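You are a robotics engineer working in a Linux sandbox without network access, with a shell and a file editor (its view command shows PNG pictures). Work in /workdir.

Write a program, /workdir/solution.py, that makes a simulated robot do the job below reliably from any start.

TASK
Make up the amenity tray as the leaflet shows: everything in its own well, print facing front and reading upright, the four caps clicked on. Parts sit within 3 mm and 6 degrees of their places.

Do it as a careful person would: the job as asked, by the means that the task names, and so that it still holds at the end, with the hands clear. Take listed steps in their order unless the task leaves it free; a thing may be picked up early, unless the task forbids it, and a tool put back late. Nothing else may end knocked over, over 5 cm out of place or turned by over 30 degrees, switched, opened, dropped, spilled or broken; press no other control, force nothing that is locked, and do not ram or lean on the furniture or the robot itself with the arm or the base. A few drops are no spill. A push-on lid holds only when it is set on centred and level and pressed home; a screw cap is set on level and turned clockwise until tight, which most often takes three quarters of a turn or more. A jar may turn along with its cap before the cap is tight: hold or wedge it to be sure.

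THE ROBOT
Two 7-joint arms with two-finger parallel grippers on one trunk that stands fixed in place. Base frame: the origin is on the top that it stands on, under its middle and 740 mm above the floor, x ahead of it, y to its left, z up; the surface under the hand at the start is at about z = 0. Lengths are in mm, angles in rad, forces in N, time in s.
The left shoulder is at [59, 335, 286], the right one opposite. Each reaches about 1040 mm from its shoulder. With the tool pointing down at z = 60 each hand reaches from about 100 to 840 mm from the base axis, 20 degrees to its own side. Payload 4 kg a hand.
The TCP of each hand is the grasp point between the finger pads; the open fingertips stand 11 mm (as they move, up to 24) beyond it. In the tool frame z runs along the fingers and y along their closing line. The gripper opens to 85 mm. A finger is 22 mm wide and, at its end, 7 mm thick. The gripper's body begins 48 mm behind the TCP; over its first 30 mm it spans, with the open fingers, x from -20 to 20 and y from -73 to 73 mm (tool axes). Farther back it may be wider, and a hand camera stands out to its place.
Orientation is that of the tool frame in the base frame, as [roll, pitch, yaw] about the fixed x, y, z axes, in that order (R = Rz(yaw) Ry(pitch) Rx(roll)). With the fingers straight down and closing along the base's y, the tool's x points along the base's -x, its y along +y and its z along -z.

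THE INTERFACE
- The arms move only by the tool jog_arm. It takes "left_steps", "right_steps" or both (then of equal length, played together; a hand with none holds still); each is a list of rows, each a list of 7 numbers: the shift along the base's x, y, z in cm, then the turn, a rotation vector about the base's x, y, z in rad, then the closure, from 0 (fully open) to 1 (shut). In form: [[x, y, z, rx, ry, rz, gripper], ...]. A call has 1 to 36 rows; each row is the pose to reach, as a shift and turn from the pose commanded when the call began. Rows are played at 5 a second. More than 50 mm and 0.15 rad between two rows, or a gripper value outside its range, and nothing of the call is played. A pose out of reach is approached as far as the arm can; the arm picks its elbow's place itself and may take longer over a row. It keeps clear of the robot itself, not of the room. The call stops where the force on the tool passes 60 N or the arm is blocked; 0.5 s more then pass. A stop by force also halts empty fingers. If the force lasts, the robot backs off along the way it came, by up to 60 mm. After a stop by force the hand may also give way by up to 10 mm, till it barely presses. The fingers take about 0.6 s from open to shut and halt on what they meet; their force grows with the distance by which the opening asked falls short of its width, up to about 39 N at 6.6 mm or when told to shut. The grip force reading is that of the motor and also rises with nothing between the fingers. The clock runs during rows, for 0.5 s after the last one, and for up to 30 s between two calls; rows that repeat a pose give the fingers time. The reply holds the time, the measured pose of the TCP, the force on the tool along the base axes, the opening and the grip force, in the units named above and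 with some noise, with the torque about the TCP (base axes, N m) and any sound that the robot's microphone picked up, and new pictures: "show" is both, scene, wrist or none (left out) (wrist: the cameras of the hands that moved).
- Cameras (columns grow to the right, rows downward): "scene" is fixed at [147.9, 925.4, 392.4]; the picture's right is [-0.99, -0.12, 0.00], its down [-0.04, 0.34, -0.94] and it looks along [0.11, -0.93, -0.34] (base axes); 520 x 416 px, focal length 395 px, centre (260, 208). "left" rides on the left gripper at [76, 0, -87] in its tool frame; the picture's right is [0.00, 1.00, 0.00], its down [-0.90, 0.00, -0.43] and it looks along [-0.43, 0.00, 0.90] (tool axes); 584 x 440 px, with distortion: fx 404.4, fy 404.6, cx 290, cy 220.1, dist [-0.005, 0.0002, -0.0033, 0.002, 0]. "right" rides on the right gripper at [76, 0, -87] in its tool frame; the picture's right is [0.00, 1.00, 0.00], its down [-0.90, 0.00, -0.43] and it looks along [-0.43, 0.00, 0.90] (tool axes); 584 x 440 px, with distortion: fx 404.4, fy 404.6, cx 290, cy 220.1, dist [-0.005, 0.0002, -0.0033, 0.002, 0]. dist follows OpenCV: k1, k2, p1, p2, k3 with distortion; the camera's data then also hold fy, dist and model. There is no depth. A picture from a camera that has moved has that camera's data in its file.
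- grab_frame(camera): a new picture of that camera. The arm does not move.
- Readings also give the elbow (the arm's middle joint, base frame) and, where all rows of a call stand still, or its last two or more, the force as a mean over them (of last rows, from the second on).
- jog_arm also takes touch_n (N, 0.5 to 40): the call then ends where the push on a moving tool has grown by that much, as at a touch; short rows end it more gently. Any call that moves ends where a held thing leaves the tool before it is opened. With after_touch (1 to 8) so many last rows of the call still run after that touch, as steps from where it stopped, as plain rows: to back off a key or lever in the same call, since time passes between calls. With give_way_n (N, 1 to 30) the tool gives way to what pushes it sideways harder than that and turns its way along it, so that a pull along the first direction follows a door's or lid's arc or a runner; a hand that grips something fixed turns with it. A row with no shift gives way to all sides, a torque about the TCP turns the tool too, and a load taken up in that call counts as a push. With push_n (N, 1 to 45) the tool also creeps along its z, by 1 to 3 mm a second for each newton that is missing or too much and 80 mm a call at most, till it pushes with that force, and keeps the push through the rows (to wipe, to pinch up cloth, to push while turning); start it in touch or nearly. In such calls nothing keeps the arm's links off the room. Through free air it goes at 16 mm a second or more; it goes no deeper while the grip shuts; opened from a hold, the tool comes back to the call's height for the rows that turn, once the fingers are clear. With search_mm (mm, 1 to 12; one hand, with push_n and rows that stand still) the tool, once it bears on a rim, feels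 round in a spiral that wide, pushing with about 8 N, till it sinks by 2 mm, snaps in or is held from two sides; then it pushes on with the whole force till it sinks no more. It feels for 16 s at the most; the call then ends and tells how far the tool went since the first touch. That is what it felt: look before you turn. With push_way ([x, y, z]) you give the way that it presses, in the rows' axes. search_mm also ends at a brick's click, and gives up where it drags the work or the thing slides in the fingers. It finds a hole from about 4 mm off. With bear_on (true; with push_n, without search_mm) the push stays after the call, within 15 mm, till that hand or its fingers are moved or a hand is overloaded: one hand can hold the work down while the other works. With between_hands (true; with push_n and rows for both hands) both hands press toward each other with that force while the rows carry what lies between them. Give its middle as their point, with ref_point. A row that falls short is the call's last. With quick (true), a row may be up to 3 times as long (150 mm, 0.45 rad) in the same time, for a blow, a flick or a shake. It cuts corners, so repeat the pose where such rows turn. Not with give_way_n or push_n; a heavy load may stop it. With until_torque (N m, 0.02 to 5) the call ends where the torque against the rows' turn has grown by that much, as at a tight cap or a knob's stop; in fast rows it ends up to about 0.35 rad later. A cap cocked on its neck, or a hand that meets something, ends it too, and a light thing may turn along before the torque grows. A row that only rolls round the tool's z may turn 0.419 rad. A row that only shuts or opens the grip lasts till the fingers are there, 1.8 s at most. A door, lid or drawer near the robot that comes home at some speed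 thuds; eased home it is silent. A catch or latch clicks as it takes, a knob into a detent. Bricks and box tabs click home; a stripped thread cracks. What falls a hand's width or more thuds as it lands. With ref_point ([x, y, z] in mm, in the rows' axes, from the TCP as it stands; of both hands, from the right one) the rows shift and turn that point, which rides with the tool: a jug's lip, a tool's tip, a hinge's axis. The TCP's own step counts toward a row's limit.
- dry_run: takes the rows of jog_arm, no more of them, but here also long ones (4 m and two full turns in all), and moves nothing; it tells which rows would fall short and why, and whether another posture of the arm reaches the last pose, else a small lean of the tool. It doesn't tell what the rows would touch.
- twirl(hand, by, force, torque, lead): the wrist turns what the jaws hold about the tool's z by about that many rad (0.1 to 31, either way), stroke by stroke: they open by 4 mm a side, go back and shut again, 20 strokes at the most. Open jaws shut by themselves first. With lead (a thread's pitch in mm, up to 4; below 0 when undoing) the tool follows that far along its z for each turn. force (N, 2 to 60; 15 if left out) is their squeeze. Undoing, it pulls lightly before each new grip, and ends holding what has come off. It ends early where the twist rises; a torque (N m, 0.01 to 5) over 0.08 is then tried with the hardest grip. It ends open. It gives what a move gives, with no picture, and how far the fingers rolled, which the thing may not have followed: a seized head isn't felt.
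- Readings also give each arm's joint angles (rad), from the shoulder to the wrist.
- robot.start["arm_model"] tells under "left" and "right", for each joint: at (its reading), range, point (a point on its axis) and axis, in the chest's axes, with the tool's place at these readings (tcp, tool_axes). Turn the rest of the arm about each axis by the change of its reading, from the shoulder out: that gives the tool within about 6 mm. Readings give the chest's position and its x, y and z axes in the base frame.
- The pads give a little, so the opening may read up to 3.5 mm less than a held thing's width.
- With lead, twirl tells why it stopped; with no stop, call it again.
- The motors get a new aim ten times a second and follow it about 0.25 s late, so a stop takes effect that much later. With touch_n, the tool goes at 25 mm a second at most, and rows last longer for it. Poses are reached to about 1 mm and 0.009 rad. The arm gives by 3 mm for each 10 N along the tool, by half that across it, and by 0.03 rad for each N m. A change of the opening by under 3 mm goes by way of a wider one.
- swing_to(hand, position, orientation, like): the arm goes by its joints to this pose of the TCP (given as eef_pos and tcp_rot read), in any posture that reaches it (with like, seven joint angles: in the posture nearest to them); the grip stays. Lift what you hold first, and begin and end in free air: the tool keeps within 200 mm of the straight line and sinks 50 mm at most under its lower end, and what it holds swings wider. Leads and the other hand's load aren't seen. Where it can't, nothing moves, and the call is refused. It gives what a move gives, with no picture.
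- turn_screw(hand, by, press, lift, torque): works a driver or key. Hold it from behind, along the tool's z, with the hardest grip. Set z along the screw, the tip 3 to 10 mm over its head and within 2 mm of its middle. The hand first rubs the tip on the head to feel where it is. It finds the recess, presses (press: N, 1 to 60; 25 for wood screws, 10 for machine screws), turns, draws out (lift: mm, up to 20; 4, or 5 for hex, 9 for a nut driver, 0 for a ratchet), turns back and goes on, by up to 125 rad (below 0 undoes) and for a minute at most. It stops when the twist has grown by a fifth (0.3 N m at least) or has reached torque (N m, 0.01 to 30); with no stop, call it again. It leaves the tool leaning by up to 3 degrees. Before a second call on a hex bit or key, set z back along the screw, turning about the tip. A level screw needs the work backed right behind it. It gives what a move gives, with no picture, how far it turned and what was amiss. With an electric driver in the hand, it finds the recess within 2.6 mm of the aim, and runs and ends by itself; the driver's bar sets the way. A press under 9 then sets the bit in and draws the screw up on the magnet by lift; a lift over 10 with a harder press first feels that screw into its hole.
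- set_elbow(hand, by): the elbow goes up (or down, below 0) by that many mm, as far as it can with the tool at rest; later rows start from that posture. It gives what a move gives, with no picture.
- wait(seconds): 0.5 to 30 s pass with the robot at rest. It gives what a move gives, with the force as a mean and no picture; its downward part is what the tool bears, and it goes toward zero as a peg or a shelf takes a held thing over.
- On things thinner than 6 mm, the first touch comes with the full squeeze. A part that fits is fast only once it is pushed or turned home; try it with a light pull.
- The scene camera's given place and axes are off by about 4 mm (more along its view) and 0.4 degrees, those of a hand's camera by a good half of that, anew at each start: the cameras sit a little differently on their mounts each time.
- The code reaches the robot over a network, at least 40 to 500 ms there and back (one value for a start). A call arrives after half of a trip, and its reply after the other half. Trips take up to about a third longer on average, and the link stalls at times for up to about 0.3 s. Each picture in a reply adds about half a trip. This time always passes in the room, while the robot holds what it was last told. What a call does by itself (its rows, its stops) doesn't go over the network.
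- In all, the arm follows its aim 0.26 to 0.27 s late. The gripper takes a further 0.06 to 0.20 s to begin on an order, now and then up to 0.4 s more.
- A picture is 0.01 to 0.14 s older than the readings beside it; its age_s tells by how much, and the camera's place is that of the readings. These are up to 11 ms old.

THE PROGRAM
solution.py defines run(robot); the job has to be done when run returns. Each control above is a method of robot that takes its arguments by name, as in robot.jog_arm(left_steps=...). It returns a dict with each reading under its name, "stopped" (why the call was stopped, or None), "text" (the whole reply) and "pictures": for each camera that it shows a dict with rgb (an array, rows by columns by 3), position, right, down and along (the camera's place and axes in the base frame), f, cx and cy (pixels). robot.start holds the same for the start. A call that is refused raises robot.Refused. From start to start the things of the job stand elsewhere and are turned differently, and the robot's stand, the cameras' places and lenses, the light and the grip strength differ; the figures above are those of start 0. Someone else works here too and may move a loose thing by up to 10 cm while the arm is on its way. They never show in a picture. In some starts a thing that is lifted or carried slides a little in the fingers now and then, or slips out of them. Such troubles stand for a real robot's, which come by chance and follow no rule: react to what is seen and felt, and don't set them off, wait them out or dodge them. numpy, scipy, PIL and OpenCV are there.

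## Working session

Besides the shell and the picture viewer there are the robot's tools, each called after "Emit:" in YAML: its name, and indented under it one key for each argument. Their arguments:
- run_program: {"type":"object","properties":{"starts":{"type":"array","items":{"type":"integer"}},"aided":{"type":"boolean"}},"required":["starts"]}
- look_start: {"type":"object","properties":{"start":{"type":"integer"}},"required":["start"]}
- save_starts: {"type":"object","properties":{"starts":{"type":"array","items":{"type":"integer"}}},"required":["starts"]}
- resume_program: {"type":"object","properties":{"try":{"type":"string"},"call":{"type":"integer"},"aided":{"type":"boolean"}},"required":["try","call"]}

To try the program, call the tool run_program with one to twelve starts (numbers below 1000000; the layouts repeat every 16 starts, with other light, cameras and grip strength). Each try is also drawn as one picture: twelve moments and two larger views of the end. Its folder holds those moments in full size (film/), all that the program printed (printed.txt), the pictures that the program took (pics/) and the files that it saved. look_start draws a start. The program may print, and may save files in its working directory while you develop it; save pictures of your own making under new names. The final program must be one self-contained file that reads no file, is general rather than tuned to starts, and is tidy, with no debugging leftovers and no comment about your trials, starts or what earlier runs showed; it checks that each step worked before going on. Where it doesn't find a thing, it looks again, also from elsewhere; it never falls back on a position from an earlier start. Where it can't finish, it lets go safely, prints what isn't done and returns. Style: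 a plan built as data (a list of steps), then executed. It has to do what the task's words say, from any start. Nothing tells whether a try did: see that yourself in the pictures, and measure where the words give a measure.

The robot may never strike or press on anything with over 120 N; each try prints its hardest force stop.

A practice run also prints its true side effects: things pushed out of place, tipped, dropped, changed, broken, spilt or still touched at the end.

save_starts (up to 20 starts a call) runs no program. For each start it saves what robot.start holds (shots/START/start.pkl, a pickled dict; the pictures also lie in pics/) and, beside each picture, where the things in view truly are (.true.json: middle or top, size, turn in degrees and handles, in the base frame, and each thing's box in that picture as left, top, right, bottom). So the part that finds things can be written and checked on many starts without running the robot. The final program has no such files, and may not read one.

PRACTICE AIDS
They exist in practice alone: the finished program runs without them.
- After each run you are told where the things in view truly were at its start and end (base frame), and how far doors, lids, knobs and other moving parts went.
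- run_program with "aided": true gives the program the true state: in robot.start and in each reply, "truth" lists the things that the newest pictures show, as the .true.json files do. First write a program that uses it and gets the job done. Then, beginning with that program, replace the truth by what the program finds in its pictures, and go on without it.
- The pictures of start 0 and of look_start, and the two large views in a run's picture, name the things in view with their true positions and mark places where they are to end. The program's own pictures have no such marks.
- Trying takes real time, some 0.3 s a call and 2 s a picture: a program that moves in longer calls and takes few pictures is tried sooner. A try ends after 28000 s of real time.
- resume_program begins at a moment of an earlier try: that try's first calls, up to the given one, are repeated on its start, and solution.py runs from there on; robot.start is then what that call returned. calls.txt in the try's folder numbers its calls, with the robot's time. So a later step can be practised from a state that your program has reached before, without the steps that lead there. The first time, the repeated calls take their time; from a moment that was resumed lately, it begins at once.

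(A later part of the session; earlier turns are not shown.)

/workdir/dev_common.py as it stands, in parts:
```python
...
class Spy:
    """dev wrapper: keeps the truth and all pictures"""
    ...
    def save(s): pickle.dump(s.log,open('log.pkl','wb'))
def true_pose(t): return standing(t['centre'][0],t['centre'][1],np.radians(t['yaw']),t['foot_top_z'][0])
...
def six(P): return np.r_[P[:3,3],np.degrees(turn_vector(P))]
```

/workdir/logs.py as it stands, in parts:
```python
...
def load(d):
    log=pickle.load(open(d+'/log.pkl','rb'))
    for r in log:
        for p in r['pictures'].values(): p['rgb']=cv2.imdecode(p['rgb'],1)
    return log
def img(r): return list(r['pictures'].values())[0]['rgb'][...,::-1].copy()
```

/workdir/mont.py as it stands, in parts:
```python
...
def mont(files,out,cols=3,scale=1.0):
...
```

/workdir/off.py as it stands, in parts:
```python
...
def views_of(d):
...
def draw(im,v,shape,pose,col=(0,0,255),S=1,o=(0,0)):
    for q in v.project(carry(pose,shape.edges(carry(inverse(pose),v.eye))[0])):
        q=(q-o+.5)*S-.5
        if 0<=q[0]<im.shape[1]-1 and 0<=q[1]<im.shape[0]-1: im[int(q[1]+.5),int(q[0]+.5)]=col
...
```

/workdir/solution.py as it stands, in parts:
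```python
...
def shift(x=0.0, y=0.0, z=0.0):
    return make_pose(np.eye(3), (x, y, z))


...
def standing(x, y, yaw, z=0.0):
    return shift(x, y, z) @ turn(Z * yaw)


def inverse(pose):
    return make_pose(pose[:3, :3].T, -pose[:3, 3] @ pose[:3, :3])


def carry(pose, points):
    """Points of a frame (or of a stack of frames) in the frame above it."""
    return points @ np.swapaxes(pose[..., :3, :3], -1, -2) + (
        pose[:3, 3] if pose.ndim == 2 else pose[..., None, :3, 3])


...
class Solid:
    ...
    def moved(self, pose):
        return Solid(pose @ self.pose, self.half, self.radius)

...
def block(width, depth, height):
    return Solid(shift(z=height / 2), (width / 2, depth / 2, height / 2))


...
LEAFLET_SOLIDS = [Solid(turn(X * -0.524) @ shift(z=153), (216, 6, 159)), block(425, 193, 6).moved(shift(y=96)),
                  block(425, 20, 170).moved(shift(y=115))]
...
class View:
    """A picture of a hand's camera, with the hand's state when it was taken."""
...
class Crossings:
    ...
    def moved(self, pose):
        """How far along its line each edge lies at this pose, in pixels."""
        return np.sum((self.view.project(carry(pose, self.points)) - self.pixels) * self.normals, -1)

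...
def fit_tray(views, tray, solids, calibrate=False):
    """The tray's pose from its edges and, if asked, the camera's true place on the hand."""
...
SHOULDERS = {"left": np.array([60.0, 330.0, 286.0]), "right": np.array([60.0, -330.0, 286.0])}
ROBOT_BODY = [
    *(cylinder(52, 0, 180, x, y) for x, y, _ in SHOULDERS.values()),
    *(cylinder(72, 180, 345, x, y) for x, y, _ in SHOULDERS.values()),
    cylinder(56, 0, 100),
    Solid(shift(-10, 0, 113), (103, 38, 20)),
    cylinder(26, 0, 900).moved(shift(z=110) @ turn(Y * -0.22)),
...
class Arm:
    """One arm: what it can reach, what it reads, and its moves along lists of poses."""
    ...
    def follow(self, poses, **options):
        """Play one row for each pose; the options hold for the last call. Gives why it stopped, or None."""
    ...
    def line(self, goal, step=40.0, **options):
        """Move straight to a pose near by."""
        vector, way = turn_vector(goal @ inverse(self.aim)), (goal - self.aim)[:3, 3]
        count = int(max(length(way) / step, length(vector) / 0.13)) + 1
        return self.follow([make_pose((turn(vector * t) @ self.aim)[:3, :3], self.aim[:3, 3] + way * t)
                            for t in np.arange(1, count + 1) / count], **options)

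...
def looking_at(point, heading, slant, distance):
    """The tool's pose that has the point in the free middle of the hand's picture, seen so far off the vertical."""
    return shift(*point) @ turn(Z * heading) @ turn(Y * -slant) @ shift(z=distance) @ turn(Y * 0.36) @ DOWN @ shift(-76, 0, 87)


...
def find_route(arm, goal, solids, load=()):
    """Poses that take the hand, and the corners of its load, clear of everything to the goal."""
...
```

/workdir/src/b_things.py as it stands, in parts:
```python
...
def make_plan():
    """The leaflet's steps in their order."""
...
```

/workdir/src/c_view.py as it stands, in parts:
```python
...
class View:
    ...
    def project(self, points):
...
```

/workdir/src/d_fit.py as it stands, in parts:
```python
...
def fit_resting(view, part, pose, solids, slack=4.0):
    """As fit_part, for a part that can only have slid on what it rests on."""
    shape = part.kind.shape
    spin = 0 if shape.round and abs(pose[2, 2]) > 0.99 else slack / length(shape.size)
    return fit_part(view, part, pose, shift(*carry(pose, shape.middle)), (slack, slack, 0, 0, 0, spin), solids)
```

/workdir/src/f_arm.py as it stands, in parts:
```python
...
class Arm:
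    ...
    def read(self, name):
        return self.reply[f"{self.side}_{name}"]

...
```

```bash
cd /workdir && cat dev_common.py e4.py e5.py logs.py off.py mont.py /tmp/d.py
```

```text
import pickle, time
np.set_printoptions(suppress=True, precision=2, linewidth=200)
class Spy:
    """dev wrapper: keeps the truth and all pictures"""
    def __init__(s, robot):
        s.robot=robot; s.Refused=robot.Refused; s.start=robot.start; s.n=0; s.log=[]; s.truth={}; s.tag=''; s.note(robot.start)
    def note(s,r):
        if r.get('truth') and r.get('pictures'):
            s.last_truth=r['truth']
            for n in {t['name'] for t in r['truth']}: s.truth[n]=[t for t in r['truth'] if t['name']==n]
        if r.get('pictures'):
            s.log.append(dict(r,call=s.n,tag=s.tag,pictures={k:dict(v,rgb=cv2.imencode('.png',np.asarray(v['rgb']))[1]) for k,v in r['pictures'].items()}))
    def __getattr__(s,k):
        def f(**kw):
            r=getattr(s.robot,k)(**kw); s.n+=1; s.note(r); return r
        return f
    def save(s): pickle.dump(s.log,open('log.pkl','wb'))
def true_pose(t): return standing(t['centre'][0],t['centre'][1],np.radians(t['yaw']),t['foot_top_z'][0])
def extra(r): return {k:v for k,v in r.items() if not any(w in k for w in('left_','right_','chest','text','truth','pictures','joints allow')) and v is not None}
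def six(P): return np.r_[P[:3,3],np.degrees(turn_vector(P))]
def run(robot):
    robot=Spy(robot)
    try: run2(robot)
    finally: robot.save()
def run2(robot):
    arms=[Arm(robot,s) for s in SHOULDERS]
    parts=make_plan()
    tr=robot.start['truth']
    tray=true_pose(tr[0])
    caps=[standing(x,y,0) for x,y in [(244,162),(280,297),(202,380)]]
    glasses=[true_pose(t) for t in tr if 'glass' in t['name']]
    for p in parts:
        if p.kind is CAP: p.pose=caps.pop(0) if caps else None
        elif p.kind is GLASS: p.pose=glasses.pop(0)
        else: p.pose=true_pose([t for t in tr if p.name in t['name']][0])
    parts=[p for p in parts if p.pose is not None]
    fixed=ROBOT_BODY+[s.moved(standing(550,-80,-np.pi/2)) for s in LEAFLET_SOLIDS]
    def things(without=None): return [s.moved(p.pose) for p in parts if p is not without for s in p.kind.solids]
    def travel(arm,goal,part=None,held=None,look=False):
        poses=find_route(arm,goal,fixed+things(part),carry(held,part.kind.corners) if part else ())
        why=arm.follow([*poses,*[goal]*(2*look)],**({'show':'wrist'} if look else {}))
        if why: print('   STOP',why)
        if look: return View(arm)
    for arm in arms: travel(arm,arm.rest)
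    for arm in arms:
        views=[]
        for yaw,u,h in ((.8,-60,230),(1.6,60,130),(3.0,-60,130),(3.9,0,250)):
            c=carry(tray,np.array([u*arm.outward,0,18.]))
            views.append(travel(arm,standing(c[0],c[1],yaw*arm.outward,h)@DOWN@shift(x=(h+70)*.3-76),look=True))
        t2,q=fit_tray(views,tray,things(),True)
        print('calib',six(arm.lens_fix),six(t2),q,[six(inverse(t2)@fit_tray([v],t2,things())[0])[[0,1,5]] for v in views])
        travel(arm,arm.rest)
    tray=t2; last=None
    for p in parts:
        robot.tag=p.name
        goal=tray@p.place
        under=[q for q in parts if q.name==p.rests_on]
        ground=[TABLE,block(400,190,18).moved(tray)]+[s.moved(q.pose) for q in under for s in q.kind.solids]
        sol=fixed+[s.moved(q.pose) for q in parts if q is not p and q.name!=p.rests_on for s in q.kind.solids]
        t0=time.time(); h=choose_hold(arms,p.kind,p.pose,goal,sol,ground)
        if h is None: print(p.name,'NO HOLD'); continue
        arm,w,g0,g1=h
        print(p.name,'call',robot.n,arm.side,w,six(g0@DOWN),'%.1fs'%(time.time()-t0))
        if last is not None and last is not arm: travel(last,last.rest)
        last=arm
        tool=p.pose@g0; arm.opening=85
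        travel(arm,tool@shift(z=-STANDOFF),look=True)
        arm.opening=min(85,w+PICK_PLAY)
        why=arm.line(tool,touch_n=6)
        if why: print('  approach',why)
        arm.settle(tool,Z*20)
        arm.grip(0); print('  width',arm.read('width'),arm.read('finger_force'),arm.read('contact_force'),six(inverse(tool)@arm.pose))
        arm.follow([arm.aim],show='wrist')
        held=inverse(g1)
        depth=13 if p.kind is CAP else 15
        over=shift(z=depth+8)@goal@g1
        v=travel(arm,over,p,held,look=True)
        t3,q=fit_tray([v],tray,things(p)+[s.moved(v.tool@held) for s in p.kind.solids])
        print('  tray',six(inverse(goal)@t3@p.place),q)
        goal=t3@p.place
        arm.settle(shift(z=depth+4)@goal@g1,held[:3,3])
        rel=lambda:six(inverse(goal)@arm.pose@held)
        print('  over',rel())
        why=arm.line(shift(z=-3)@goal@g1,step=2.5,touch_n=3)
        print('  down',rel(),arm.read('contact_force'),extra(arm.reply))
        if rel()[2]>4:
            arm.follow([arm.aim]*3,push_n=30 if p.kind is CAP else 8,search_mm=3,push_way=[0,0,-1]); arm.aim=arm.pose
            print('  search',rel(),arm.read('contact_force'),extra(arm.reply))
        arm.grip(w+RELEASE_PLAY)
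        arm.line(arm.aim@shift(z=-STANDOFF)); arm.opening=85
        arm.follow([arm.aim]*2,show='wrist')
        p.pose=goal
        t=min(robot.last_truth[1:],key=lambda t:length(np.array(t['centre'])-carry(goal,Z*p.kind.corners[:,2].max()/2)))
        print('  true',t['name'],six(inverse(goal)@true_pose(t))[[0,1,2,5]],t['tilt'],t['foot_top_z'])
SURVEY=[(480,130,0.0,0.2,520),(500,520,0.7,0.2,520),(130,600,2.8,0.25,520),(150,140,3.3,0.3,500)]
def run(robot):
    robot=Spy(robot)
    try: run2(robot)
    finally: robot.save()
def run2(robot):
    arms=[Arm(robot,s) for s in SHOULDERS]
    tray=true_pose(robot.start['truth'][0])
    fixed=ROBOT_BODY+[s.moved(standing(490,y,-np.pi/2)) for s in LEAFLET_SOLIDS for y in (-300,100)]
    def travel(arm,goal,look=False):
        poses=find_route(arm,goal,fixed)
        why=arm.follow([*poses,*[goal]*(2*look)],**({'show':'wrist'} if look else {}))
        if why: print('   STOP',why)
        if look: return View(arm)
    for arm in arms:
        arm.line(shift(z=370-arm.aim[2,3])@arm.aim); travel(arm,arm.rest)
    for arm in arms:
        robot.tag='survey'
        for x,y,h,s,d in SURVEY: travel(arm,looking_at((x,y*arm.outward,0),h*arm.outward,s,d),True)
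        robot.tag='calib'
        views=[]
        for yaw,u,d in ((3.9,0,340),(3.0,-60,240),(1.6,60,240),(.6,-60,330)):
            try: views.append(travel(arm,looking_at(carry(tray,np.array([u*arm.outward,0,18.])),yaw*arm.outward,.36,d),look=True))
            except Trouble as e: print(e,yaw)
        t2,q=fit_tray(views,tray,[],True)
        print('calib',six(arm.lens_fix),six(inverse(tray)@t2)[[0,1,5]],round(q,2))
        travel(arm,arm.rest)
import pickle,cv2,glob
def load(d):
    log=pickle.load(open(d+'/log.pkl','rb'))
    for r in log:
        for p in r['pictures'].values(): p['rgb']=cv2.imdecode(p['rgb'],1)
    return log
def img(r): return list(r['pictures'].values())[0]['rgb'][...,::-1].copy()
import sys,glob,time
from logs import *
from mont import mont
for f in sorted(glob.glob('/workdir/src/*.py'))+['/workdir/dev_common.py']: exec(compile(open(f).read(),f,'exec'))
class R: pass
def views_of(d):
    log=load(d); R.start=log[0]; arms={s:Arm(R,s) for s in SHOULDERS}; vs=[]
    for r in log[1:]:
        a=arms[list(r['pictures'])[0]]; a.reply=r; v=View(a); v.r=r; v.tag=r['tag']; v.truth=r.get('truth'); v.d=d; vs.append(v)
    for a in arms.values():
        a.colour_cast=colour_cast([v for v in vs if v.arm is a][:5])
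        for v in vs:
            if v.arm is a and 'fix' in v.r: a.lens_fix=v.r['fix']
    return vs
def draw(im,v,shape,pose,col=(0,0,255),S=1,o=(0,0)):
    for q in v.project(carry(pose,shape.edges(carry(inverse(pose),v.eye))[0])):
        q=(q-o+.5)*S-.5
        if 0<=q[0]<im.shape[1]-1 and 0<=q[1]<im.shape[0]-1: im[int(q[1]+.5),int(q[0]+.5)]=col
def tname(p): return 'black cap' if p.kind is CAP else 'glass' if p.kind is GLASS else p.name
import sys,cv2,numpy as np
def mont(files,out,cols=3,scale=1.0):
    ims=[cv2.imread(f) if isinstance(f,str) else f for f in files]
    ims=[cv2.resize(i,None,fx=scale,fy=scale,interpolation=cv2.INTER_CUBIC if scale>1 else cv2.INTER_AREA) for i in ims]
    h=max(i.shape[0] for i in ims);w=max(i.shape[1] for i in ims)
    rows=(len(ims)+cols-1)//cols
    M=np.zeros((rows*h,cols*w,3),np.uint8)
    for k,i in enumerate(ims):
        M[k//cols*h:k//cols*h+i.shape[0],k%cols*w:k%cols*w+i.shape[1]]=i
    cv2.imwrite(out,M)
if __name__=='__main__':
    mont(sys.argv[4:],sys.argv[1],int(sys.argv[2]),float(sys.argv[3]))
exec(open('off.py').read())
parts=[p for p in make_plan() if p.name not in('right glass',) and (p.kind is not CAP or 'shampoo' in p.name)]
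import collections
G=collections.defaultdict(list)
for d in sorted(glob.glob('runs/007*')):
    vs=views_of(d); sv=[v for v in vs if v.tag=='survey']; t0=time.time()
    tray,s=find_tray(sv); lf,s2=find_leaflet(sv); tb=find_table(sv)
    print(d,six(inverse(true_pose(vs[0].truth[0]))@tray)[[0,1,5]],s,six(lf)[[0,1,5]],s2,tb.min(0),tb.max(0),'%.1f'%(time.time()-t0))
    sol=ROBOT_BODY+[s.moved(lf) for s in LEAFLET_SOLIDS]+[TRAY.moved(tray)]; t0=time.time()
    alltr=[t for v in vs for t in v.truth]
    for i,v in enumerate(vs):
        for p in parts:
            tr=list({tuple(t['centre']):true_pose(t) for t in alltr if tname(p) in t['name']}.values())
            f=[x for x in sightings(v,p,sol,[shift(z=3 if p.kind is CARD else 0)]) if cv2.pointPolygonTest(tb,tuple(x[0][:2,3]),True)>20]
            for pose,*q in f:
                e=min(length((pose-t)[:2,3]) for t in tr)
                G[p.name,e<8].append([e,*q])
                if e>8 and q[0]>.4 and p.kind is not CAP: print('  false',i,p.name,pose[:2,3],np.array([e,*q]))
            for t in tr:
                if v.sees(carry(t,p.kind.shape.vertices),sol).all() and not any(length((x[0]-t)[:2,3])<8 for x in f): print('  miss',i,p.name)
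    print('%.2f per view'%((time.time()-t0)/len(vs)))
for k,g in sorted(G.items()): print(k[0],int(k[1]),len(g),np.min(g,0),np.median(g,0),np.max(g,0))
```

```bash
cd /workdir && sed -i '1a sys.path.insert(0,"/workdir")' off.py && time python3 /tmp/d.py
```

```text
runs/007_start0 [ 0.31  1.98 -1.5 ] 0.79164624 [560. -16. -92.] 0.7924111 [[ -68. -752.]] [[780. 652.]] 2.1
  false 0 conditioner [516.97 307.24] [169.88   0.84   0.04   0.04]
  false 0 left glass [ 516.71 -169.56] [128.06   0.57   0.44   0.56]
  false 1 conditioner [518.27 313.24] [173.02   0.75   0.07   0.07]
  false 1 left glass [458.59 360.64] [653.64   0.48   0.69   1.  ]
  false 1 left glass [560.86 372.58] [654.8    0.4    0.51   0.86]
  false 1 left glass [571.58 382.94] [664.97   0.53   0.47   0.91]
  false 2 left glass [186.29 443.65] [824.63   0.44   0.47   0.92]
  false 4 welcome card [ 500.29 -167.55] [21.76  0.67  0.75  0.  ]
  false 7 body lotion [516.35 153.9 ] [10.22  0.62  0.5   0.  ]
  miss 7 body lotion
  false 8 left glass [ 353.53 -379.36] [222.41   0.5    0.25   1.  ]
  false 8 left glass [523.36 151.89] [437.32   0.46   0.6    0.83]
  false 9 left glass [ 363.72 -406.87] [208.76   0.6    0.15   1.  ]
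  false 10 left glass [ 207.94 -342.3 ] [372.47   0.53   0.26   0.8 ]
  false 10 left glass [ 231.65 -494.58] [348.21   0.6    0.28   1.  ]
  false 10 left glass [ 120.86 -543.32] [467.43   0.62   0.55   1.  ]
  false 11 left glass [ 217.92 -301.64] [360.61   0.41   0.14   0.9 ]
  false 11 left glass [ 71.54 -51.94] [556.26   0.51   0.73   0.87]
  false 15 conditioner [ 477.02 -155.16] [428.89   0.42   0.03   0.09]
0.34 per view
runs/007_start10 [-0.55  1.92  1.  ] 0.8100644 [ 552. -272.  -90.] 0.7712883 [[ -68. -952.]] [[780. 452.]] 1.9
  false 0 conditioner [469.88 -18.05] [314.23   0.44   0.12   0.02]
  false 0 left glass [334.6  -12.55] [509.72   0.52   0.7    1.  ]
  false 0 left glass [333.05  17.31] [538.68   0.45   0.85   1.  ]
  false 0 left glass [ 410.19 -123.08] [383.32   0.62   0.15   0.64]
  false 0 left glass [411.61  91.58] [594.76   0.66   0.45   0.83]
  false 0 left glass [464.9  179.48] [677.94   0.64   0.46   0.92]
  false 0 left glass [527.78  39.03] [538.36   0.51   0.49   0.81]
  false 0 left glass [535.54  49.01] [548.9    0.5    0.39   0.71]
  false 0 left glass [536.85  85.29] [585.17   0.45   0.38   0.67]
  false 0 left glass [540.   135.24] [635.21   0.58   0.34   0.82]
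  false 4 yellow soap [ 389.33 -571.53] [11.14  0.4   0.79  0.  ]
  false 7 conditioner [ 480.37 -216.38] [395.31   0.5    0.08   0.06]
  false 7 conditioner [ 471.13 -269.55] [421.17   0.4    0.07   0.02]
  false 7 conditioner [479.94 -36.14] [326.36   0.76   0.06   0.1 ]
  miss 7 welcome card
  false 7 left glass [337.19   8.49] [529.04   0.48   0.7    1.  ]
  false 7 left glass [337.24 -26.34] [495.78   0.43   0.86   1.  ]
  false 7 left glass [420.08  77.27] [579.51   0.56   0.51   0.94]
  false 7 left glass [451.33 128.59] [627.78   0.48   0.5    0.86]
  false 7 left glass [ 473.68 -239.19] [259.32   0.5    0.32   0.88]
  false 7 left glass [491.76 -29.43] [468.57   0.44   0.6    0.92]
  false 7 left glass [560.88  12.01] [514.91   0.41   0.57   0.8 ]
  false 8 left glass [ 478.4 -280.1] [218.21   0.55   0.37   0.98]
  false 8 left glass [ 284.65 -689.09] [102.03   0.46   0.59   1.  ]
  false 8 left glass [ 400.8  -557.54] [107.24   0.63   0.13   1.  ]
  false 8 left glass [ 638.97 -533.22] [153.08   0.47   0.25   1.  ]
  false 9 left glass [ 281.86 -677.46] [111.05   0.41   0.65   1.  ]
  false 9 left glass [  96.14 -470.12] [388.02   0.54   0.08   0.58]
  false 9 left glass [  97.68 -480.91] [379.35   0.43   0.08   0.71]
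  false 10 left glass [344.71  11.15] [529.48   0.43   0.72   0.86]
  false 10 left glass [  96.18 -451.31] [396.58   0.47   0.19   0.7 ]
  false 10 left glass [ 99.07 199.85] [799.89   0.61   0.52   0.88]
  false 10 soap dish [ 205.06 -376.25] [151.38   0.54   0.29   0.12]
0.33 per view
runs/007_start12 [1.98 1.03 1.  ] 0.816374 [544. 204. -90.] 0.7492741 [[ -68. -548.]] [[780. 852.]] 1.9
  miss 0 welcome card
  false 0 left glass [ 321.86 -150.85] [140.26   0.51   0.46   0.95]
  false 0 left glass [414.13 397.35] [535.26   0.58   0.51   0.96]
  false 0 left glass [ 468.57 -182.38] [143.55   0.51   0.59   0.9 ]
  false 0 left glass [475.77  58.6 ] [315.8    0.56   0.32   0.68]
  false 0 left glass [532.7  -53.82] [190.06   0.55   0.15   0.82]
  false 1 left glass [417.85 410.18] [548.5    0.64   0.39   0.92]
  false 1 left glass [424.99 452.46] [590.12   0.55   0.4    0.77]
  false 1 left glass [429.88 464.52] [603.13   0.66   0.36   0.76]
  false 1 left glass [432.86 491.02] [628.75   0.67   0.4    0.85]
  false 1 left glass [437.2  506.24] [644.48   0.72   0.44   0.92]
  false 1 left glass [497.75 564.17] [721.74   0.55   0.48   0.84]
  false 1 left glass [565.97 498.1 ] [696.17   0.57   0.53   0.79]
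  false 1 left glass [548.08 518.28] [704.2    0.56   0.47   0.72]
  false 2 conditioner [270.06 469.92] [216.98   0.83   0.03   0.13]
  false 2 left glass [266.71 461.48] [557.11   0.48   0.54   1.  ]
  false 2 left glass [109.19 487.53] [584.86   0.4    0.76   0.95]
  false 3 yellow soap [  65.3  -191.05] [9.34 0.52 0.83 0.  ]
  false 3 cotton pads box [ 314.36 -127.36] [23.7   0.48  0.73  0.  ]
  false 8 left glass [ 312.54 -151.72] [132.3    0.62   0.23   1.  ]
  false 8 left glass [ 455.15 -179.88] [157.07   0.57   0.49   1.  ]
  false 8 left glass [522.27 -66.67] [182.63   0.61   0.1    0.83]
  false 8 left glass [534.22 -77.47] [167.73   0.64   0.13   0.8 ]
  false 11 left glass [ 329.45 -151.45] [147.41   0.68   0.23   1.  ]
  false 11 left glass [  92.14 -184.31] [138.87   0.51   0.25   0.93]
  false 12 conditioner [423.49 376.92] [390.25   0.56   0.16   0.  ]
0.31 per view
runs/007_start15 [-2.  0. -0.] 0.7468845 [ 484. -184.  -90.] 0.71911067 [[-100. -900.]] [[728. 504.]] 2.0
  false 0 left glass [322.41  82.31] [550.81   0.53   0.55   0.89]
  false 0 left glass [336.16  98.58] [564.83   0.55   0.52   0.87]
  false 0 left glass [341.19 -13.35] [453.37   0.57   0.17   0.58]
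  false 0 left glass [358.47 107.04] [570.65   0.54   0.38   0.95]
  false 0 left glass [438.35  79.17] [540.77   0.51   0.59   1.  ]
  false 2 left glass [239.72 357.16] [836.3    0.45   0.51   0.79]
  false 3 left glass [322.38 100.16] [568.43   0.5    0.35   0.85]
  false 3 left glass [337.12 -22.15] [445.36   0.54   0.13   0.49]
  false 3 left glass [301.24 100.49] [572.51   0.58   0.62   0.81]
  false 3 left glass [287.88  87.93] [563.01   0.61   0.46   0.69]
  false 3 left glass [256.72  77.82] [561.03   0.47   0.49   0.8 ]
  false 3 left glass [37.82 95.89] [611.09   0.47   0.49   0.72]
  miss 7 blue dental kit
  false 8 conditioner [ 426.21 -333.75] [113.49   0.53   0.01   0.08]
  false 8 conditioner [418.58  75.27] [298.53   0.84   0.11   0.06]
  false 8 left glass [ 422.77 -321.06] [140.28   0.53   0.35   0.97]
  false 8 left glass [ 455.49 -225.67] [239.13   0.45   0.53   0.67]
  false 9 left glass [ 428.18 -365.31] [96.89  0.5   0.31  0.92]
  false 9 left glass [ 317.08 -676.64] [217.25   0.49   0.21   1.  ]
  false 9 left glass [ 539.97 -460.67] [126.97   0.57   0.34   1.  ]
  false 9 left glass [ 408.01 -622.19] [161.26   0.71   0.25   0.68]
  false 10 left glass [ 308.13 -679.05] [214.69   0.5    0.27   1.  ]
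  false 10 left glass [ 128.99 -537.34] [84.57  0.54  0.38  1.  ]
  false 11 left glass [ 73.04 -28.12] [482.17   0.44   0.7    0.83]
0.32 per view
runs/007_start7 [-1.03  0.96 -0.5 ] 0.8358195 [ 560. -244.  -90.] 0.77946717 [[ -68. -848.]] [[776. 548.]] 1.9
  false 0 conditioner [ 501.65 -147.83] [505.87   0.55   0.08   0.05]
  false 0 conditioner [416.53 250.22] [133.32   0.84   0.02   0.12]
  false 0 left glass [380.94 146.48] [725.97   0.6    0.43   0.9 ]
  false 0 left glass [421.99 141.16] [716.77   0.49   0.41   0.86]
  false 0 left glass [424.96 264.69] [839.9    0.44   0.64   1.  ]
  false 0 left glass [484.26 133.4 ] [707.54   0.66   0.53   0.93]
  false 0 left glass [ 502.49 -168.33] [406.97   0.59   0.3    0.86]
  false 0 left glass [611.18 105.71] [694.21   0.54   0.47   0.9 ]
  false 0 left glass [655.23  43.97] [645.13   0.45   0.54   0.85]
  false 1 left glass [511.57 352.04] [926.97   0.41   0.66   1.  ]
  false 3 left glass [275.34  66.2 ] [669.14   0.69   0.3    0.62]
  false 3 left glass [104.95 286.26] [932.89   0.46   0.48   0.83]
  false 3 left glass [72.98 27.5 ] [688.8    0.5    0.61   0.81]
  false 4 left glass [ 510.03 -171.03] [404.96   0.5    0.36   0.92]
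  false 8 left glass [ 301.9  -372.99] [259.41   0.56   0.16   0.8 ]
  false 8 left glass [ 472.3  -453.73] [120.29   0.65   0.21   0.8 ]
  false 9 left glass [ 331.19 -514.99] [128.9    0.68   0.11   0.85]
  false 9 left glass [ 470.16 -457.84] [116.16   0.78   0.37   1.  ]
  false 10 left glass [ 293.97 -534.42] [98.43  0.64  0.18  0.89]
  false 10 left glass [ 204.67 -524.56] [127.58   0.67   0.49   1.  ]
  false 10 soap dish [ 299.44 -532.45] [13.72  0.59  0.74  0.  ]
  false 11 left glass [ 71.95 -51.27] [614.26   0.44   0.71   0.87]
  false 15 left glass [ 303.13 -374.18] [258.36   0.46   0.3    0.66]
0.33 per view
bath gel 1 15 [0.72 0.54 0.42 0.  ] [3.08 0.75 0.54 0.01] [5.1  0.86 0.78 0.04]
blue dental kit 1 7 [1.77 0.96 0.84 0.  ] [2.79 1.   0.87 0.  ] [4.72 1.   0.88 0.  ]
body lotion 0 1 [10.22  0.62  0.5   0.  ] [10.22  0.62  0.5   0.  ] [10.22  0.62  0.5   0.  ]
body lotion 1 9 [1.14 0.73 0.39 0.  ] [2.5  0.79 0.55 0.  ] [4.66 0.94 0.76 0.01]
cap of the shampoo 0 21 [54.48  0.35  0.    0.  ] [508.38   0.64   0.54   0.04] [813.23   1.     0.99   0.18]
cap of the shampoo 1 39 [1.02 0.88 0.6  0.  ] [3.   1.   0.98 0.  ] [6.12 1.   1.   0.  ]
conditioner 0 13 [113.49   0.4    0.01   0.  ] [314.23   0.56   0.07   0.06] [505.87   0.84   0.16   0.13]
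conditioner 1 8 [1.44 0.67 0.52 0.  ] [2.22 0.82 0.71 0.01] [6.45 0.92 0.82 0.08]
cotton pads box 0 1 [23.7   0.48  0.73  0.  ] [23.7   0.48  0.73  0.  ] [23.7   0.48  0.73  0.  ]
cotton pads box 1 10 [2.01 0.46 0.75 0.  ] [3.87 0.96 0.92 0.  ] [7.89 1.   1.   0.05]
left glass 0 119 [84.57  0.28  0.08  0.49] [538.68   0.51   0.47   0.9 ] [985.53   0.78   0.91   1.  ]
left glass 1 16 [0.34 0.85 0.88 0.79] [2.32 1.   1.   1.  ] [6.75 1.   1.   1.  ]
shampoo 1 8 [1.04 0.77 0.32 0.  ] [3.03 0.83 0.4  0.  ] [5.16 0.96 0.46 0.  ]
shower cap box 1 8 [1.31 0.84 0.66 0.  ] [3.19 0.97 0.95 0.  ] [5.41 1.   1.   0.  ]
soap dish 0 6 [13.72  0.19  0.29  0.  ] [330.14   0.36   0.62   0.1 ] [676.23   0.59   0.74   0.31]
soap dish 1 9 [1.28 0.31 0.74 0.  ] [3.57 0.75 0.95 0.  ] [6.36 0.83 1.   0.  ]
welcome card 0 1 [21.76  0.67  0.75  0.  ] [21.76  0.67  0.75  0.  ] [21.76  0.67  0.75  0.  ]
welcome card 1 17 [1.37 0.61 0.21 0.  ] [3.71 0.75 0.68 0.  ] [7.98 0.95 0.9  0.02]
white dental kit 0 8 [261.23   0.03   0.     0.  ] [537.75   0.22   0.68   0.22] [705.69   0.32   0.79   0.28]
white dental kit 1 8 [1.2  0.54 0.61 0.  ] [3.18 0.83 0.98 0.  ] [4.15 1.   1.   0.02]
yellow soap 0 4 [9.34 0.34 0.12 0.  ] [13.11  0.39  0.77  0.  ] [333.74   0.52   0.83   0.04]
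yellow soap 1 8 [1.49 0.48 1.   0.  ] [3.22 0.7  1.   0.  ] [6.58 0.84 1.   0.  ]
real	0m37.536s
user	0m38.688s
sys	0m0.972s
```

```bash
cd /workdir && python3 - <<'E'
import json,glob
f=sorted(glob.glob('shots/0/**/*.true.json',recursive=True));print(f)
for t in json.load(open(f[-1])): print(t)
E
cat runs/006_start2/printed.txt | head -70; ls runs/006_start2 v
```

```text
['shots/0/pics/000_left.true.json', 'shots/0/pics/000_right.true.json', 'shots/0/pics/000_scene.true.json']
time_s
things
calib [-0.5  -0.98 -1.61  0.03  0.26  0.01] [320.06 -99.92   0.    -0.    -0.   -90.07] 0.9377064653138273 [array([ 0.03, -0.05, -0.05]), array([-0.04,  0.  , -0.02]), array([0.05, 0.04, 0.03]), array([-0.03, -0.01,  0.03])]
calib [ 0.3   1.2  -0.66 -0.09 -0.19  0.05] [318.67 -99.53   0.    -0.    -0.   -90.02] 0.9314796425024826 [array([-0.15, -0.09,  0.05]), array([0.26, 0.  , 0.  ]), array([0.01, 0.02, 0.01]), array([-0.07,  0.  , -0.01])]
shampoo call 24 left 30 [ 0.    0.   53.54  0.    0.   90.  ] 0.1s
  width 30.1 22.4 [-0.1, 0.0, -0.9] [ 0.53  0.1  -0.66  0.32 -0.11  0.07]
  tray [ 0.31  1.37  0.    0.    0.   -0.04] 0.9246575342465754
  over [ 0.44  0.08 19.86 -0.23 -0.32 -0.15]
  down [ 1.03 -0.2   3.66 -0.   -0.21 -0.15] [-0.7, -0.7, 0.8] {'stopped': "stopped in row 9 (left hand): the force on the tool changed by as much as was asked; the commanded pose now lies on the row's line, as far along as the tool got", 'clock': 73.5, 'stopped in row 9 (left hand)': "the force on the tool changed by as much as was asked; the commanded pose now lies on the row's line, as far along as the tool got"}
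  true little shampoo bottle [ 1.14 -0.1   3.    0.06] 0 [6.0, 78.0]
conditioner call 37 right 30 [ 0.    0.   53.54  0.    0.   15.  ] 0.0s
  width 29.6 22.6 [0.3, -0.2, 0.7] [-0.5   0.57  0.44 -0.09  0.06  0.17]
  tray [ 0.14 -0.11  0.    0.    0.   -0.02] 0.9364161849710982
  over [-0.37  0.18 19.66  0.31  0.08 -0.28]
  down [ 0.22  1.45  2.66  0.28  0.19 -0.28] [-0.3, -0.5, 0.6] {'stopped': "stopped in row 10 (right hand): the force on the tool changed by as much as was asked; the commanded pose now lies on the row's line, as far along as the tool got", 'clock': 100.5, 'stopped in row 10 (right hand)': "the force on the tool changed by as much as was asked; the commanded pose now lies on the row's line, as far along as the tool got"}
  true little conditioner bottle [0.3  1.39 3.   0.04] 0 [6.0, 78.0]
bath gel call 51 left 30 [  0.     0.    53.54   0.     0.   165.  ] 0.0s
  width 29.5 22.7 [0.0, 0.5, -0.2] [ 0.07 -0.27 -0.06 -0.32  0.17  0.21]
  tray [ 0.54  1.57  0.    0.    0.   -0.07] 0.943502824858757
  over [-0.18 -0.23 18.66 -0.27 -0.22 -0.22]
  down [ 1.4   0.18  3.06 -0.15  0.22  0.3 ] [-0.1, 0.3, 0.3] {'stopped': "stopped in row 9 (left hand): the force on the tool changed by as much as was asked; the commanded pose now lies on the row's line, as far along as the tool got", 'clock': 136.0, 'stopped in row 9 (left hand)': "the force on the tool changed by as much as was asked; the commanded pose now lies on the row's line, as far along as the tool got"}
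  true little bath gel bottle [-0.09  0.73  3.    0.09] 0 [6.0, 78.0]
body lotion call 72 left 30 [  0.     0.    53.54   0.     0.   150.  ] 0.0s
  width 30.0 22.9 [-0.6, -0.2, 0.1] [ 0.47 -0.52 -0.26 -0.21  0.4   0.2 ]
  tray [0.29 1.41 0.   0.   0.   0.01] 0.9629629629629629
  over [-0.25  0.02 19.66  0.12 -0.2   0.04]
  down [-0.05 -0.68  3.16  0.12 -0.2   0.04] [-0.9, -0.1, 1.2] {'stopped': "stopped in row 8 (left hand): the force on the tool changed by as much as was asked; the commanded pose now lies on the row's line, as far along as the tool got", 'clock': 168.4, 'stopped in row 8 (left hand)': "the force on the tool changed by as much as was asked; the commanded pose now lies on the row's line, as far along as the tool got"}
  true little body lotion bottle [-0.84 -0.1   3.    0.02] 0 [6.0, 78.0]
cap of the shampoo call 89 right 23 [  0.     0.    26.51  -0.    -0.   -90.  ] 0.1s
  width 22.7 22.7 [-0.1, 0.3, 0.0] [-0.4  -0.5  -0.49 -0.03  0.11  0.27]
  tray [ 0.05 -0.27  0.    0.    0.    0.05] 0.93125
  over [-0.1  -0.12 18.49 -0.09 -0.23 -0.24]
  down [-0.4   0.08 15.39 -0.09 -0.23 -0.24] [-0.4, -0.5, 1.0] {'stopped': "stopped in row 4 (right hand): the force on the tool changed by as much as was asked; the commanded pose now lies on the row's line, as far along as the tool got", 'clock': 201.4, 'stopped in row 4 (right hand)': "the force on the tool changed by as much as was asked; the commanded pose now lies on the row's line, as far along as the tool got"}
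  search [-0.79  2.18  0.79 -0.09  0.63  0.39] [-0.2, -0.5, 0.0] {'stopped': 'stopped in row 3 (right hand): it sank and bears again, or is held from two sides; the commanded pose is now the measured one', 'clock': 218.6, 'the right tool went since the first touch': [1.2, 0.5, -5.5], 'heard': 'snap', 'stopped in row 3 (right hand)': 'it sank and bears again, or is held from two sides; the commanded pose is now the measured one'}
  true little black cap [-0.6   1.53  6.   56.97] 0 [68.0, 83.0]
cap of the conditioner call 108 left 23 [  5.    -1.34  28.83  21.55  -2.84 163.69] 0.1s
  width 22.7 22.4 [0.0, 0.5, 0.5] [ 0.61 -0.44 -0.45  0.01 -0.3   0.18]
  tray [ 0.46  1.57  0.    0.    0.   -0.06] 0.8917525773195877
  over [ 0.12  0.41 17.06 -0.2  -0.22  0.01]
  down [ 0.59  0.32  6.96 -0.2  -0.16 -0.05] [0.0, -0.4, 0.6] {'stopped': "stopped in row 6 (left hand): the force on the tool changed by as much as was asked; the commanded pose now lies on the row's line, as far along as the tool got", 'clock': 249.1, 'stopped in row 6 (left hand)': "the force on the tool changed by as much as was asked; the commanded pose now lies on the row's line, as far along as the tool got"}
  search [ 1.4   0.63 -2.11 -0.58  1.22 -0.05] [-0.1, -0.2, 1.6] {'stopped': 'stopped in row 3 (left hand): it sank and bears again, or is held from two sides; the commanded pose is now the measured one', 'clock': 252.3, 'the left tool went since the first touch': [0.1, -1.3, -8.9], 'heard': 'snap', 'stopped in row 3 (left hand)': 'it sank and bears again, or is held from two sides; the commanded pose is now the measured one'}
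  true little black cap [ -0.01  -0.29   6.   126.08] 0 [68.0, 83.0]
cap of the bath gel call 125 left 23 [  8.66  -5.    26.83  39.   -10.45 145.55] 0.2s
  width 22.7 23.3 [-0.1, -0.5, 0.5] [ 0.29  0.38  0.21 -0.17  0.09  0.07]
  tray [-0.19  1.35  0.    0.    0.    0.03] 0.947136563876652
  over [-0.4  -0.24 17.29  0.23  0.08 -0.04]
  down [ 0.3   0.56  6.19  0.23  0.08 -0.04] [-1.0, -0.9, 0.2] {'stopped': "stopped in row 7 (left hand): the force on the tool changed by as much as was asked; the commanded pose now lies on the row's line, as far along as the tool got", 'clock': 279.4, 'stopped in row 7 (left hand)': "the force on the tool changed by as much as was asked; the commanded pose now lies on the row's line, as far along as the tool got"}
  search [2.81 0.39 0.69 0.2  3.29 0.76] [-0.3, 0.2, 1.9] {'stopped': 'stopped in row 3 (left hand): it sank and bears again, or is held from two sides; the commanded pose is now the measured one', 'clock': 289.8, 'the left tool went since the first touch': [-0.2, -3.6, -5.6], 'heard': 'snap', 'stopped in row 3 (left hand)': 'it sank and bears again, or is held from two sides; the commanded pose is now the measured one'}
  true little bath gel bottle [  0.64  -0.05 -56.     0.99] 0 [6.0, 78.0]
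welcome card call 141 right 3 [ 0.    0.   64.15  0.    0.    0.  ] 0.0s
  width 2.9 17.9 [0.0, 0.1, 0.0] [-0.37 -0.45  0.35  0.21  0.23 -0.19]
  tray [ 0.2  -0.17  0.    0.    0.   -0.06] 0.8045112781954887
  over [-0.19 -0.53 20.45 -0.21  0.11  0.1 ]
  down [-1.19 -0.9  14.95 -0.09  0.11  0.16] [0.1, 0.4, 0.1] {'stopped': "stopped in row 4 (right hand): the force on the tool changed by as much as was asked; the commanded pose now lies on the row's line, as far along as the tool got", 'clock': 319.9, 'stopped in row 4 (right hand)': "the force on the tool changed by as much as was asked; the commanded pose now lies on the row's line, as far along as the tool got"}
  search [-0.91  1.68  2.99 -1.81 -0.23 -0.02] [-0.9, -0.2, 0.8] {'stopped': 'stopped in row 3 (right hand): it sank and bears again, or is held from two sides; the commanded pose is now the measured one', 'clock': 326.9, 'the right tool went since the first touch': [4.4, 0.3, -12.0], 'stopped in row 3 (right hand)': 'it sank and bears again, or is held from two sides; the commanded pose is now the measured one'}
  true welcome card [-0.76  1.5   3.    0.09] 0 [6.0, 76.0]
left glass call 159 right 56 [ 0.   0.  75.8  0.   0.  90. ] 0.1s
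  width 55.5 22.6 [-0.6, -0.6, 2.7] [ 0.47  0.26 -0.4  -0.02  0.   -0.  ]
  tray [0.01 0.17 0.   0.   0.   0.06] 0.808695652173913
  over [ 0.09 -0.19 20.3   0.09 -0.11  0.14]
  down [-0.11  0.12  3.4   0.09 -0.11  0.14] [0.5, -0.5, -0.1] {'stopped': "stopped in row 9 (right hand): the force on the tool changed by as much as was asked; the commanded pose now lies on the row's line, as far along as the tool got", 'clock': 354.7, 'stopped in row 9 (right hand)': "the force on the tool changed by as much as was asked; the commanded pose now lies on the row's line, as far along as the tool got"}
  true tooth glass [  0.44   0.19   3.   -90.04] 0 [6.0, 91.0]
right glass call 175 right 56 [ -1.95   3.38  74.75 -15.69 -27.18 -58.57] 0.1s
  width 55.7 22.6 [-0.6, -0.3, -0.3] [-0.44 -0.14  0.32 -0.07 -0.2   0.24]
Traceback (most recent call last):
  File "solution.py", line 603, in run
    try: run2(robot)
         ~~~~^^^^^^^
runs/006_start2:
calls.txt
film
film.png
log.pkl
pics
printed.txt
solution.py

v:
m.png
m2.png
```

View /workdir/start0/pics/000_scene.png

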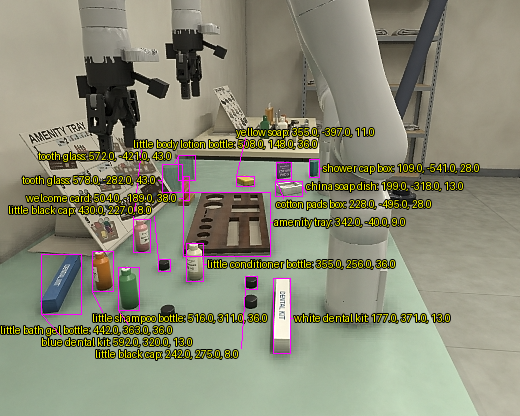

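```bash
cd /workdir && python3 - <<'E'
import json,glob
for t in json.load(open('shots/0/pics/000_scene.true.json'))['things']: print(t)
E
cat > e6.py <<'E'
def run(robot):
    robot=Spy(robot)
    try: run2(robot)
    finally: robot.save()
def run2(robot):
    arms=[Arm(robot,s) for s in SHOULDERS]
    tr=robot.start['truth']
    tray=true_pose(tr[0])
    fixed=ROBOT_BODY+[s.moved(standing(560,-16,-np.pi/2)) for s in LEAFLET_SOLIDS]+[block(2000,2000,90)]
    def travel(arm,goal,look=False):
        poses=find_route(arm,goal,fixed)
        why=arm.follow([*poses,*[goal]*(2*look)],**({'show':'wrist'} if look else {}))
        if why: print('   STOP',why)
        if look:
            robot.log[-1]['fix']=arm.lens_fix
            return View(arm)
    for arm in arms:
        arm.line(shift(z=370-arm.aim[2,3])@arm.aim); travel(arm,arm.rest)
    for arm,names in zip(arms,(['white dental','blue dental','conditioner','shampoo'],['soap dish','yellow soap','cotton','shower','glass','card'])):
        robot.tag='calib'
        views=[]
        for yaw,u,d in ((3.9,0,340),(3.0,-60,240),(1.6,60,240),(.6,-60,330)):
            try: views.append(travel(arm,looking_at(carry(tray,np.array([u*arm.outward,0,18.])),yaw*arm.outward,.36,d),look=True))
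            except Trouble as e: print(e,yaw)
        t2,q=fit_tray(views,tray,[],True)
        print('calib',six(arm.lens_fix),six(inverse(tray)@t2)[[0,1,5]],round(q,2))
        for n in names:
            t=[t for t in tr if n in t['name']][0]; robot.tag=n
            for h,s,d in ((0,.05,200),(-np.pi/2,.7,230),(0,.7,230),(np.pi/2,.7,230),(np.pi,.7,230)):
                for dd in (0,30,60):
                    g=looking_at(t['centre'],np.radians(t['yaw'])+h+np.pi,s,d+dd)
                    if g[2,3]<125: continue
                    try: travel(arm,g,True); break
                    except Trouble as e: pass
                else: print('none',n,h)
        travel(arm,arm.rest)
E
cat > mk.sh <<'E'
#!/bin/bash
# mk.sh [dev files...] : build solution.py
cd /workdir; cat src/*.py "$@" > solution.py
E
chmod +x mk.sh; ./mk.sh dev_common.py e6.py
```

```text
{'name': 'amenity tray', 'centre': [342.0, -40.0, 9.0], 'size': [400.0, 190.0, 18.0], 'yaw': -81.0, 'tilt': 0, 'foot_top_z': [0.0, 18.0], 'box': [183, 192, 270, 256]}
{'name': 'little shampoo bottle', 'centre': [516.0, 311.0, 36.0], 'size': [30.0, 30.0, 72.0], 'yaw': 110.0, 'tilt': 0, 'foot_top_z': [0.0, 72.0], 'box': [92, 251, 113, 291]}
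{'name': 'little conditioner bottle', 'centre': [355.0, 256.0, 36.0], 'size': [30.0, 30.0, 72.0], 'yaw': 151.0, 'tilt': 0, 'foot_top_z': [0.0, 72.0], 'box': [186, 243, 203, 281]}
{'name': 'little bath gel bottle', 'centre': [442.0, 363.0, 36.0], 'size': [30.0, 30.0, 72.0], 'yaw': 28.0, 'tilt': 0, 'foot_top_z': [0.0, 72.0], 'box': [118, 267, 139, 310]}
{'name': 'little body lotion bottle', 'centre': [508.0, 148.0, 36.0], 'size': [30.0, 30.0, 72.0], 'yaw': -101.0, 'tilt': 0, 'foot_top_z': [0.0, 72.0], 'box': [133, 219, 150, 252]}
{'name': 'tooth glass', 'centre': [578.0, -282.0, 43.0], 'size': [56.0, 55.0, 85.0], 'yaw': -180.0, 'tilt': 0, 'foot_top_z': [0.0, 85.0], 'box': [162, 164, 182, 192]}
{'name': 'tooth glass', 'centre': [572.0, -421.0, 43.0], 'size': [56.0, 55.0, 85.0], 'yaw': 164.0, 'tilt': 0, 'foot_top_z': [0.0, 85.0], 'box': [178, 155, 195, 180]}
{'name': 'blue dental kit', 'centre': [592.0, 320.0, 13.0], 'size': [170.0, 24.0, 26.0], 'yaw': 107.0, 'tilt': 0, 'foot_top_z': [0.0, 26.0], 'box': [41, 254, 81, 314]}
{'name': 'white dental kit', 'centre': [177.0, 371.0, 13.0], 'size': [170.0, 24.0, 26.0], 'yaw': 93.0, 'tilt': 0, 'foot_top_z': [0.0, 26.0], 'box': [273, 278, 290, 353]}
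{'name': 'shower cap box', 'centre': [109.0, -541.0, 28.0], 'size': [52.0, 20.0, 56.0], 'yaw': 54.0, 'tilt': 0, 'foot_top_z': [0.0, 56.0], 'box': [309, 159, 319, 177]}
{'name': 'cotton pads box', 'centre': [228.0, -495.0, 28.0], 'size': [52.0, 20.0, 56.0], 'yaw': -149.0, 'tilt': 0, 'foot_top_z': [0.0, 56.0], 'box': [276, 162, 291, 179]}
{'name': 'china soap dish', 'centre': [199.0, -318.0, 13.0], 'size': [56.0, 76.0, 26.0], 'yaw': -56.0, 'tilt': 0, 'foot_top_z': [0.0, 26.0], 'box': [275, 181, 302, 196]}
{'name': 'yellow soap', 'centre': [355.0, -397.0, 11.0], 'size': [42.0, 62.0, 22.0], 'yaw': -141.0, 'tilt': 0, 'foot_top_z': [0.0, 22.0], 'box': [236, 176, 254, 186]}
{'name': 'welcome card', 'centre': [504.0, -189.0, 38.0], 'size': [56.0, 3.0, 70.0], 'yaw': -87.0, 'tilt': 0, 'foot_top_z': [3.0, 73.0], 'box': [183, 176, 189, 200]}
{'name': 'little black cap', 'centre': [242.0, 275.0, 8.0], 'size': [23.0, 23.0, 15.0], 'yaw': 89.0, 'tilt': 0, 'foot_top_z': [0.0, 15.0], 'box': [245, 276, 257, 289]}
{'name': 'little black cap', 'centre': [430.0, 227.0, 8.0], 'size': [23.0, 23.0, 15.0], 'yaw': 87.0, 'tilt': 0, 'foot_top_z': [0.0, 15.0], 'box': [158, 259, 170, 271]}
```

Emit:
run_program:
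  starts: [0]
  aided: true

```text
start 0: the program ran to its end; ended at 294 s after 126 calls; force stops 0; side effects: none; picture: runs/008_start0/film.png
truly, at the start (base frame, mm): amenity tray middle [342.0, -40.0, 9.0], turned -81.0 degrees; little shampoo bottle middle [516.0, 311.0, 36.0], turned 110.0 degrees; little conditioner bottle middle [355.0, 256.0, 36.0], turned 151.0 degrees; little bath gel bottle middle [442.0, 363.0, 36.0], turned 28.0 degrees; little body lotion bottle middle [508.0, 148.0, 36.0], turned -101.0 degrees; tooth glass middle [578.0, -282.0, 43.0], turned -180.0 degrees; tooth glass middle [572.0, -421.0, 43.0], turned 164.0 degrees; blue dental kit middle [592.0, 320.0, 13.0], turned 107.0 degrees; white dental kit middle [177.0, 371.0, 13.0], turned 93.0 degrees; shower cap box middle [109.0, -541.0, 28.0], turned 54.0 degrees; cotton pads box middle [228.0, -495.0, 28.0], turned -149.0 degrees; china soap dish middle [199.0, -318.0, 13.0], turned -56.0 degrees; yellow soap middle [355.0, -397.0, 11.0], turned -141.0 degrees; welcome card middle [504.0, -189.0, 38.0], turned -87.0 degrees; little black cap middle [242.0, 275.0, 8.0], turned 89.0 degrees; little black cap middle [430.0, 227.0, 8.0], turned 87.0 degrees
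truly, at the end (base frame, mm): amenity tray middle [342.0, -40.0, 9.0], turned -81.0 degrees; little shampoo bottle middle [516.0, 311.0, 36.0], turned 110.0 degrees; little conditioner bottle middle [355.0, 256.0, 36.0], turned 151.0 degrees; little bath gel bottle middle [442.0, 363.0, 36.0], turned 28.0 degrees; little body lotion bottle middle [508.0, 148.0, 36.0], turned -101.0 degrees; tooth glass middle [578.0, -282.0, 43.0], turned -180.0 degrees; tooth glass middle [572.0, -421.0, 43.0], turned 164.0 degrees; blue dental kit middle [592.0, 320.0, 13.0], turned 107.0 degrees; white dental kit middle [177.0, 371.0, 13.0], turned 93.0 degrees; shower cap box middle [109.0, -541.0, 28.0], turned 54.0 degrees; cotton pads box middle [228.0, -495.0, 28.0], turned -149.0 degrees; china soap dish middle [199.0, -318.0, 13.0], turned -56.0 degrees; yellow soap middle [355.0, -397.0, 11.0], turned -141.0 degrees; welcome card middle [504.0, -189.0, 38.0], turned -87.0 degrees; little black cap middle [242.0, 275.0, 8.0], turned 89.0 degrees; little black cap middle [430.0, 227.0, 8.0], turned 87.0 degrees
calib [-0.22 -2.33 -4.79 -0.11  0.24 -0.02] [-0.24 -0.91 -0.04] 0.94
none white dental 0
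none white dental 1.5707963267948966
none conditioner 0
calib [-2.01 -0.1   2.12 -0.19  0.36 -0.09] [ 0.76  0.65 -0.13] 0.95
none soap dish 0
none soap dish -1.5707963267948966
none soap dish 3.141592653589793
none cotton -1.5707963267948966
none shower 1.5707963267948966
```

```bash
cd /workdir && cat > /tmp/a.py <<'E'
exec(open('off.py').read())
vs=views_of('runs/008_start0'); P=make_plan()
def crops(names,out,cols,S=2,R=110,dr=True):
    ims=[]
    for i,v in enumerate(vs):
        if v.tag in names:
            p=[p for p in P if v.tag in p.name][0]
            t=[t for t in vs[0].arm.robot.start['truth'] if v.tag in t['name']][0]
            c=v.project(np.array(t['centre'])).astype(int); o=c-R
            im=cv2.resize(img(v.r)[max(o[1],0):o[1]+2*R,o[0]:o[0]+2*R],None,fx=S,fy=S,interpolation=cv2.INTER_CUBIC)
            pose,q=fit_resting(v,p,true_pose(t),[],2)
            print(i,v.tag,six(inverse(true_pose(t))@pose)[[0,1,5]],round(q,2))
            if dr: draw(im,v,p.kind.shape,pose,S=S,o=o)
            ims.append(im)
    mont(ims,out,cols)
crops(['soap dish','yellow soap','glass'],'v/m.png',4)
crops(['cotton','shower','card','white dental','blue dental','conditioner','shampoo'],'v/m2.png',8,1,dr=False)
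E
python3 /tmp/a.py
```

```text
25 soap dish [2.06 0.59 0.5 ] 0.76
26 soap dish [1.44 1.65 0.48] 0.74
27 yellow soap [-0.44  0.6   0.28] 0.6
28 yellow soap [-0.22 -0.68  0.2 ] 0.78
29 yellow soap [1.33 1.38 1.01] 0.73
30 yellow soap [-0.66  3.09  0.34] 0.71
31 yellow soap [-2.05  0.67  0.66] 0.71
40 glass [-1.58  1.04  0.  ] 0.94
41 glass [-1.38  0.38  0.  ] 0.74
42 glass [-1.25  0.97  0.  ] 0.78
43 glass [-1.37 -0.34  0.  ] 0.93
44 glass [-0.25  0.91  0.  ] 0.82
4 white dental [0.18 0.84 0.2 ] 0.97
5 white dental [-0.    1.06  0.08] 0.97
6 white dental [-0.02  0.68  0.1 ] 0.99
7 blue dental [-0.26  0.77  0.54] 0.94
8 blue dental [-0.05  0.92  0.7 ] 0.75
9 blue dental [-0.08  0.8   0.6 ] 0.98
10 blue dental [-0.6   1.05  0.78] 0.62
11 blue dental [-0.08  0.47  0.57] 0.95
12 conditioner [ 1.2  -0.16  0.  ] 0.73
13 conditioner [1.4  0.02 0.  ] 0.73
14 conditioner [ 0.89 -0.17  0.  ] 0.74
15 conditioner [ 0.94 -0.12  0.  ] 0.7
16 shampoo [-0.18  0.5   0.  ] 0.53
17 shampoo [0.42 0.17 0.  ] 0.82
18 shampoo [-0.33  0.17  0.  ] 0.78
19 shampoo [-0.07 -0.38  0.  ] 0.82
20 shampoo [0.31 0.07 0.  ] 0.78
32 cotton [-0.36  0.99  0.31] 0.79
33 cotton [0.32 1.1  0.42] 0.96
34 cotton [-0.01  1.3   0.7 ] 0.87
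35 cotton [-0.04  1.35  0.26] 0.93
36 shower [-0.7  -1.74 -0.02] 0.95
37 shower [-0.38 -1.11  0.05] 0.79
38 shower [-0.25 -1.4  -0.  ] 1.0
39 shower [-0.67 -1.48  0.04] 0.99
45 card [ 0.49  0.92 -0.47] 0.8
46 card [ 1.19  0.81 -0.38] 0.82
47 card [ 1.12  0.95 -0.47] 0.88
48 card [ 0.77  0.95 -0.29] 0.86
49 card [ 0.8   1.02 -0.04] 0.9
```

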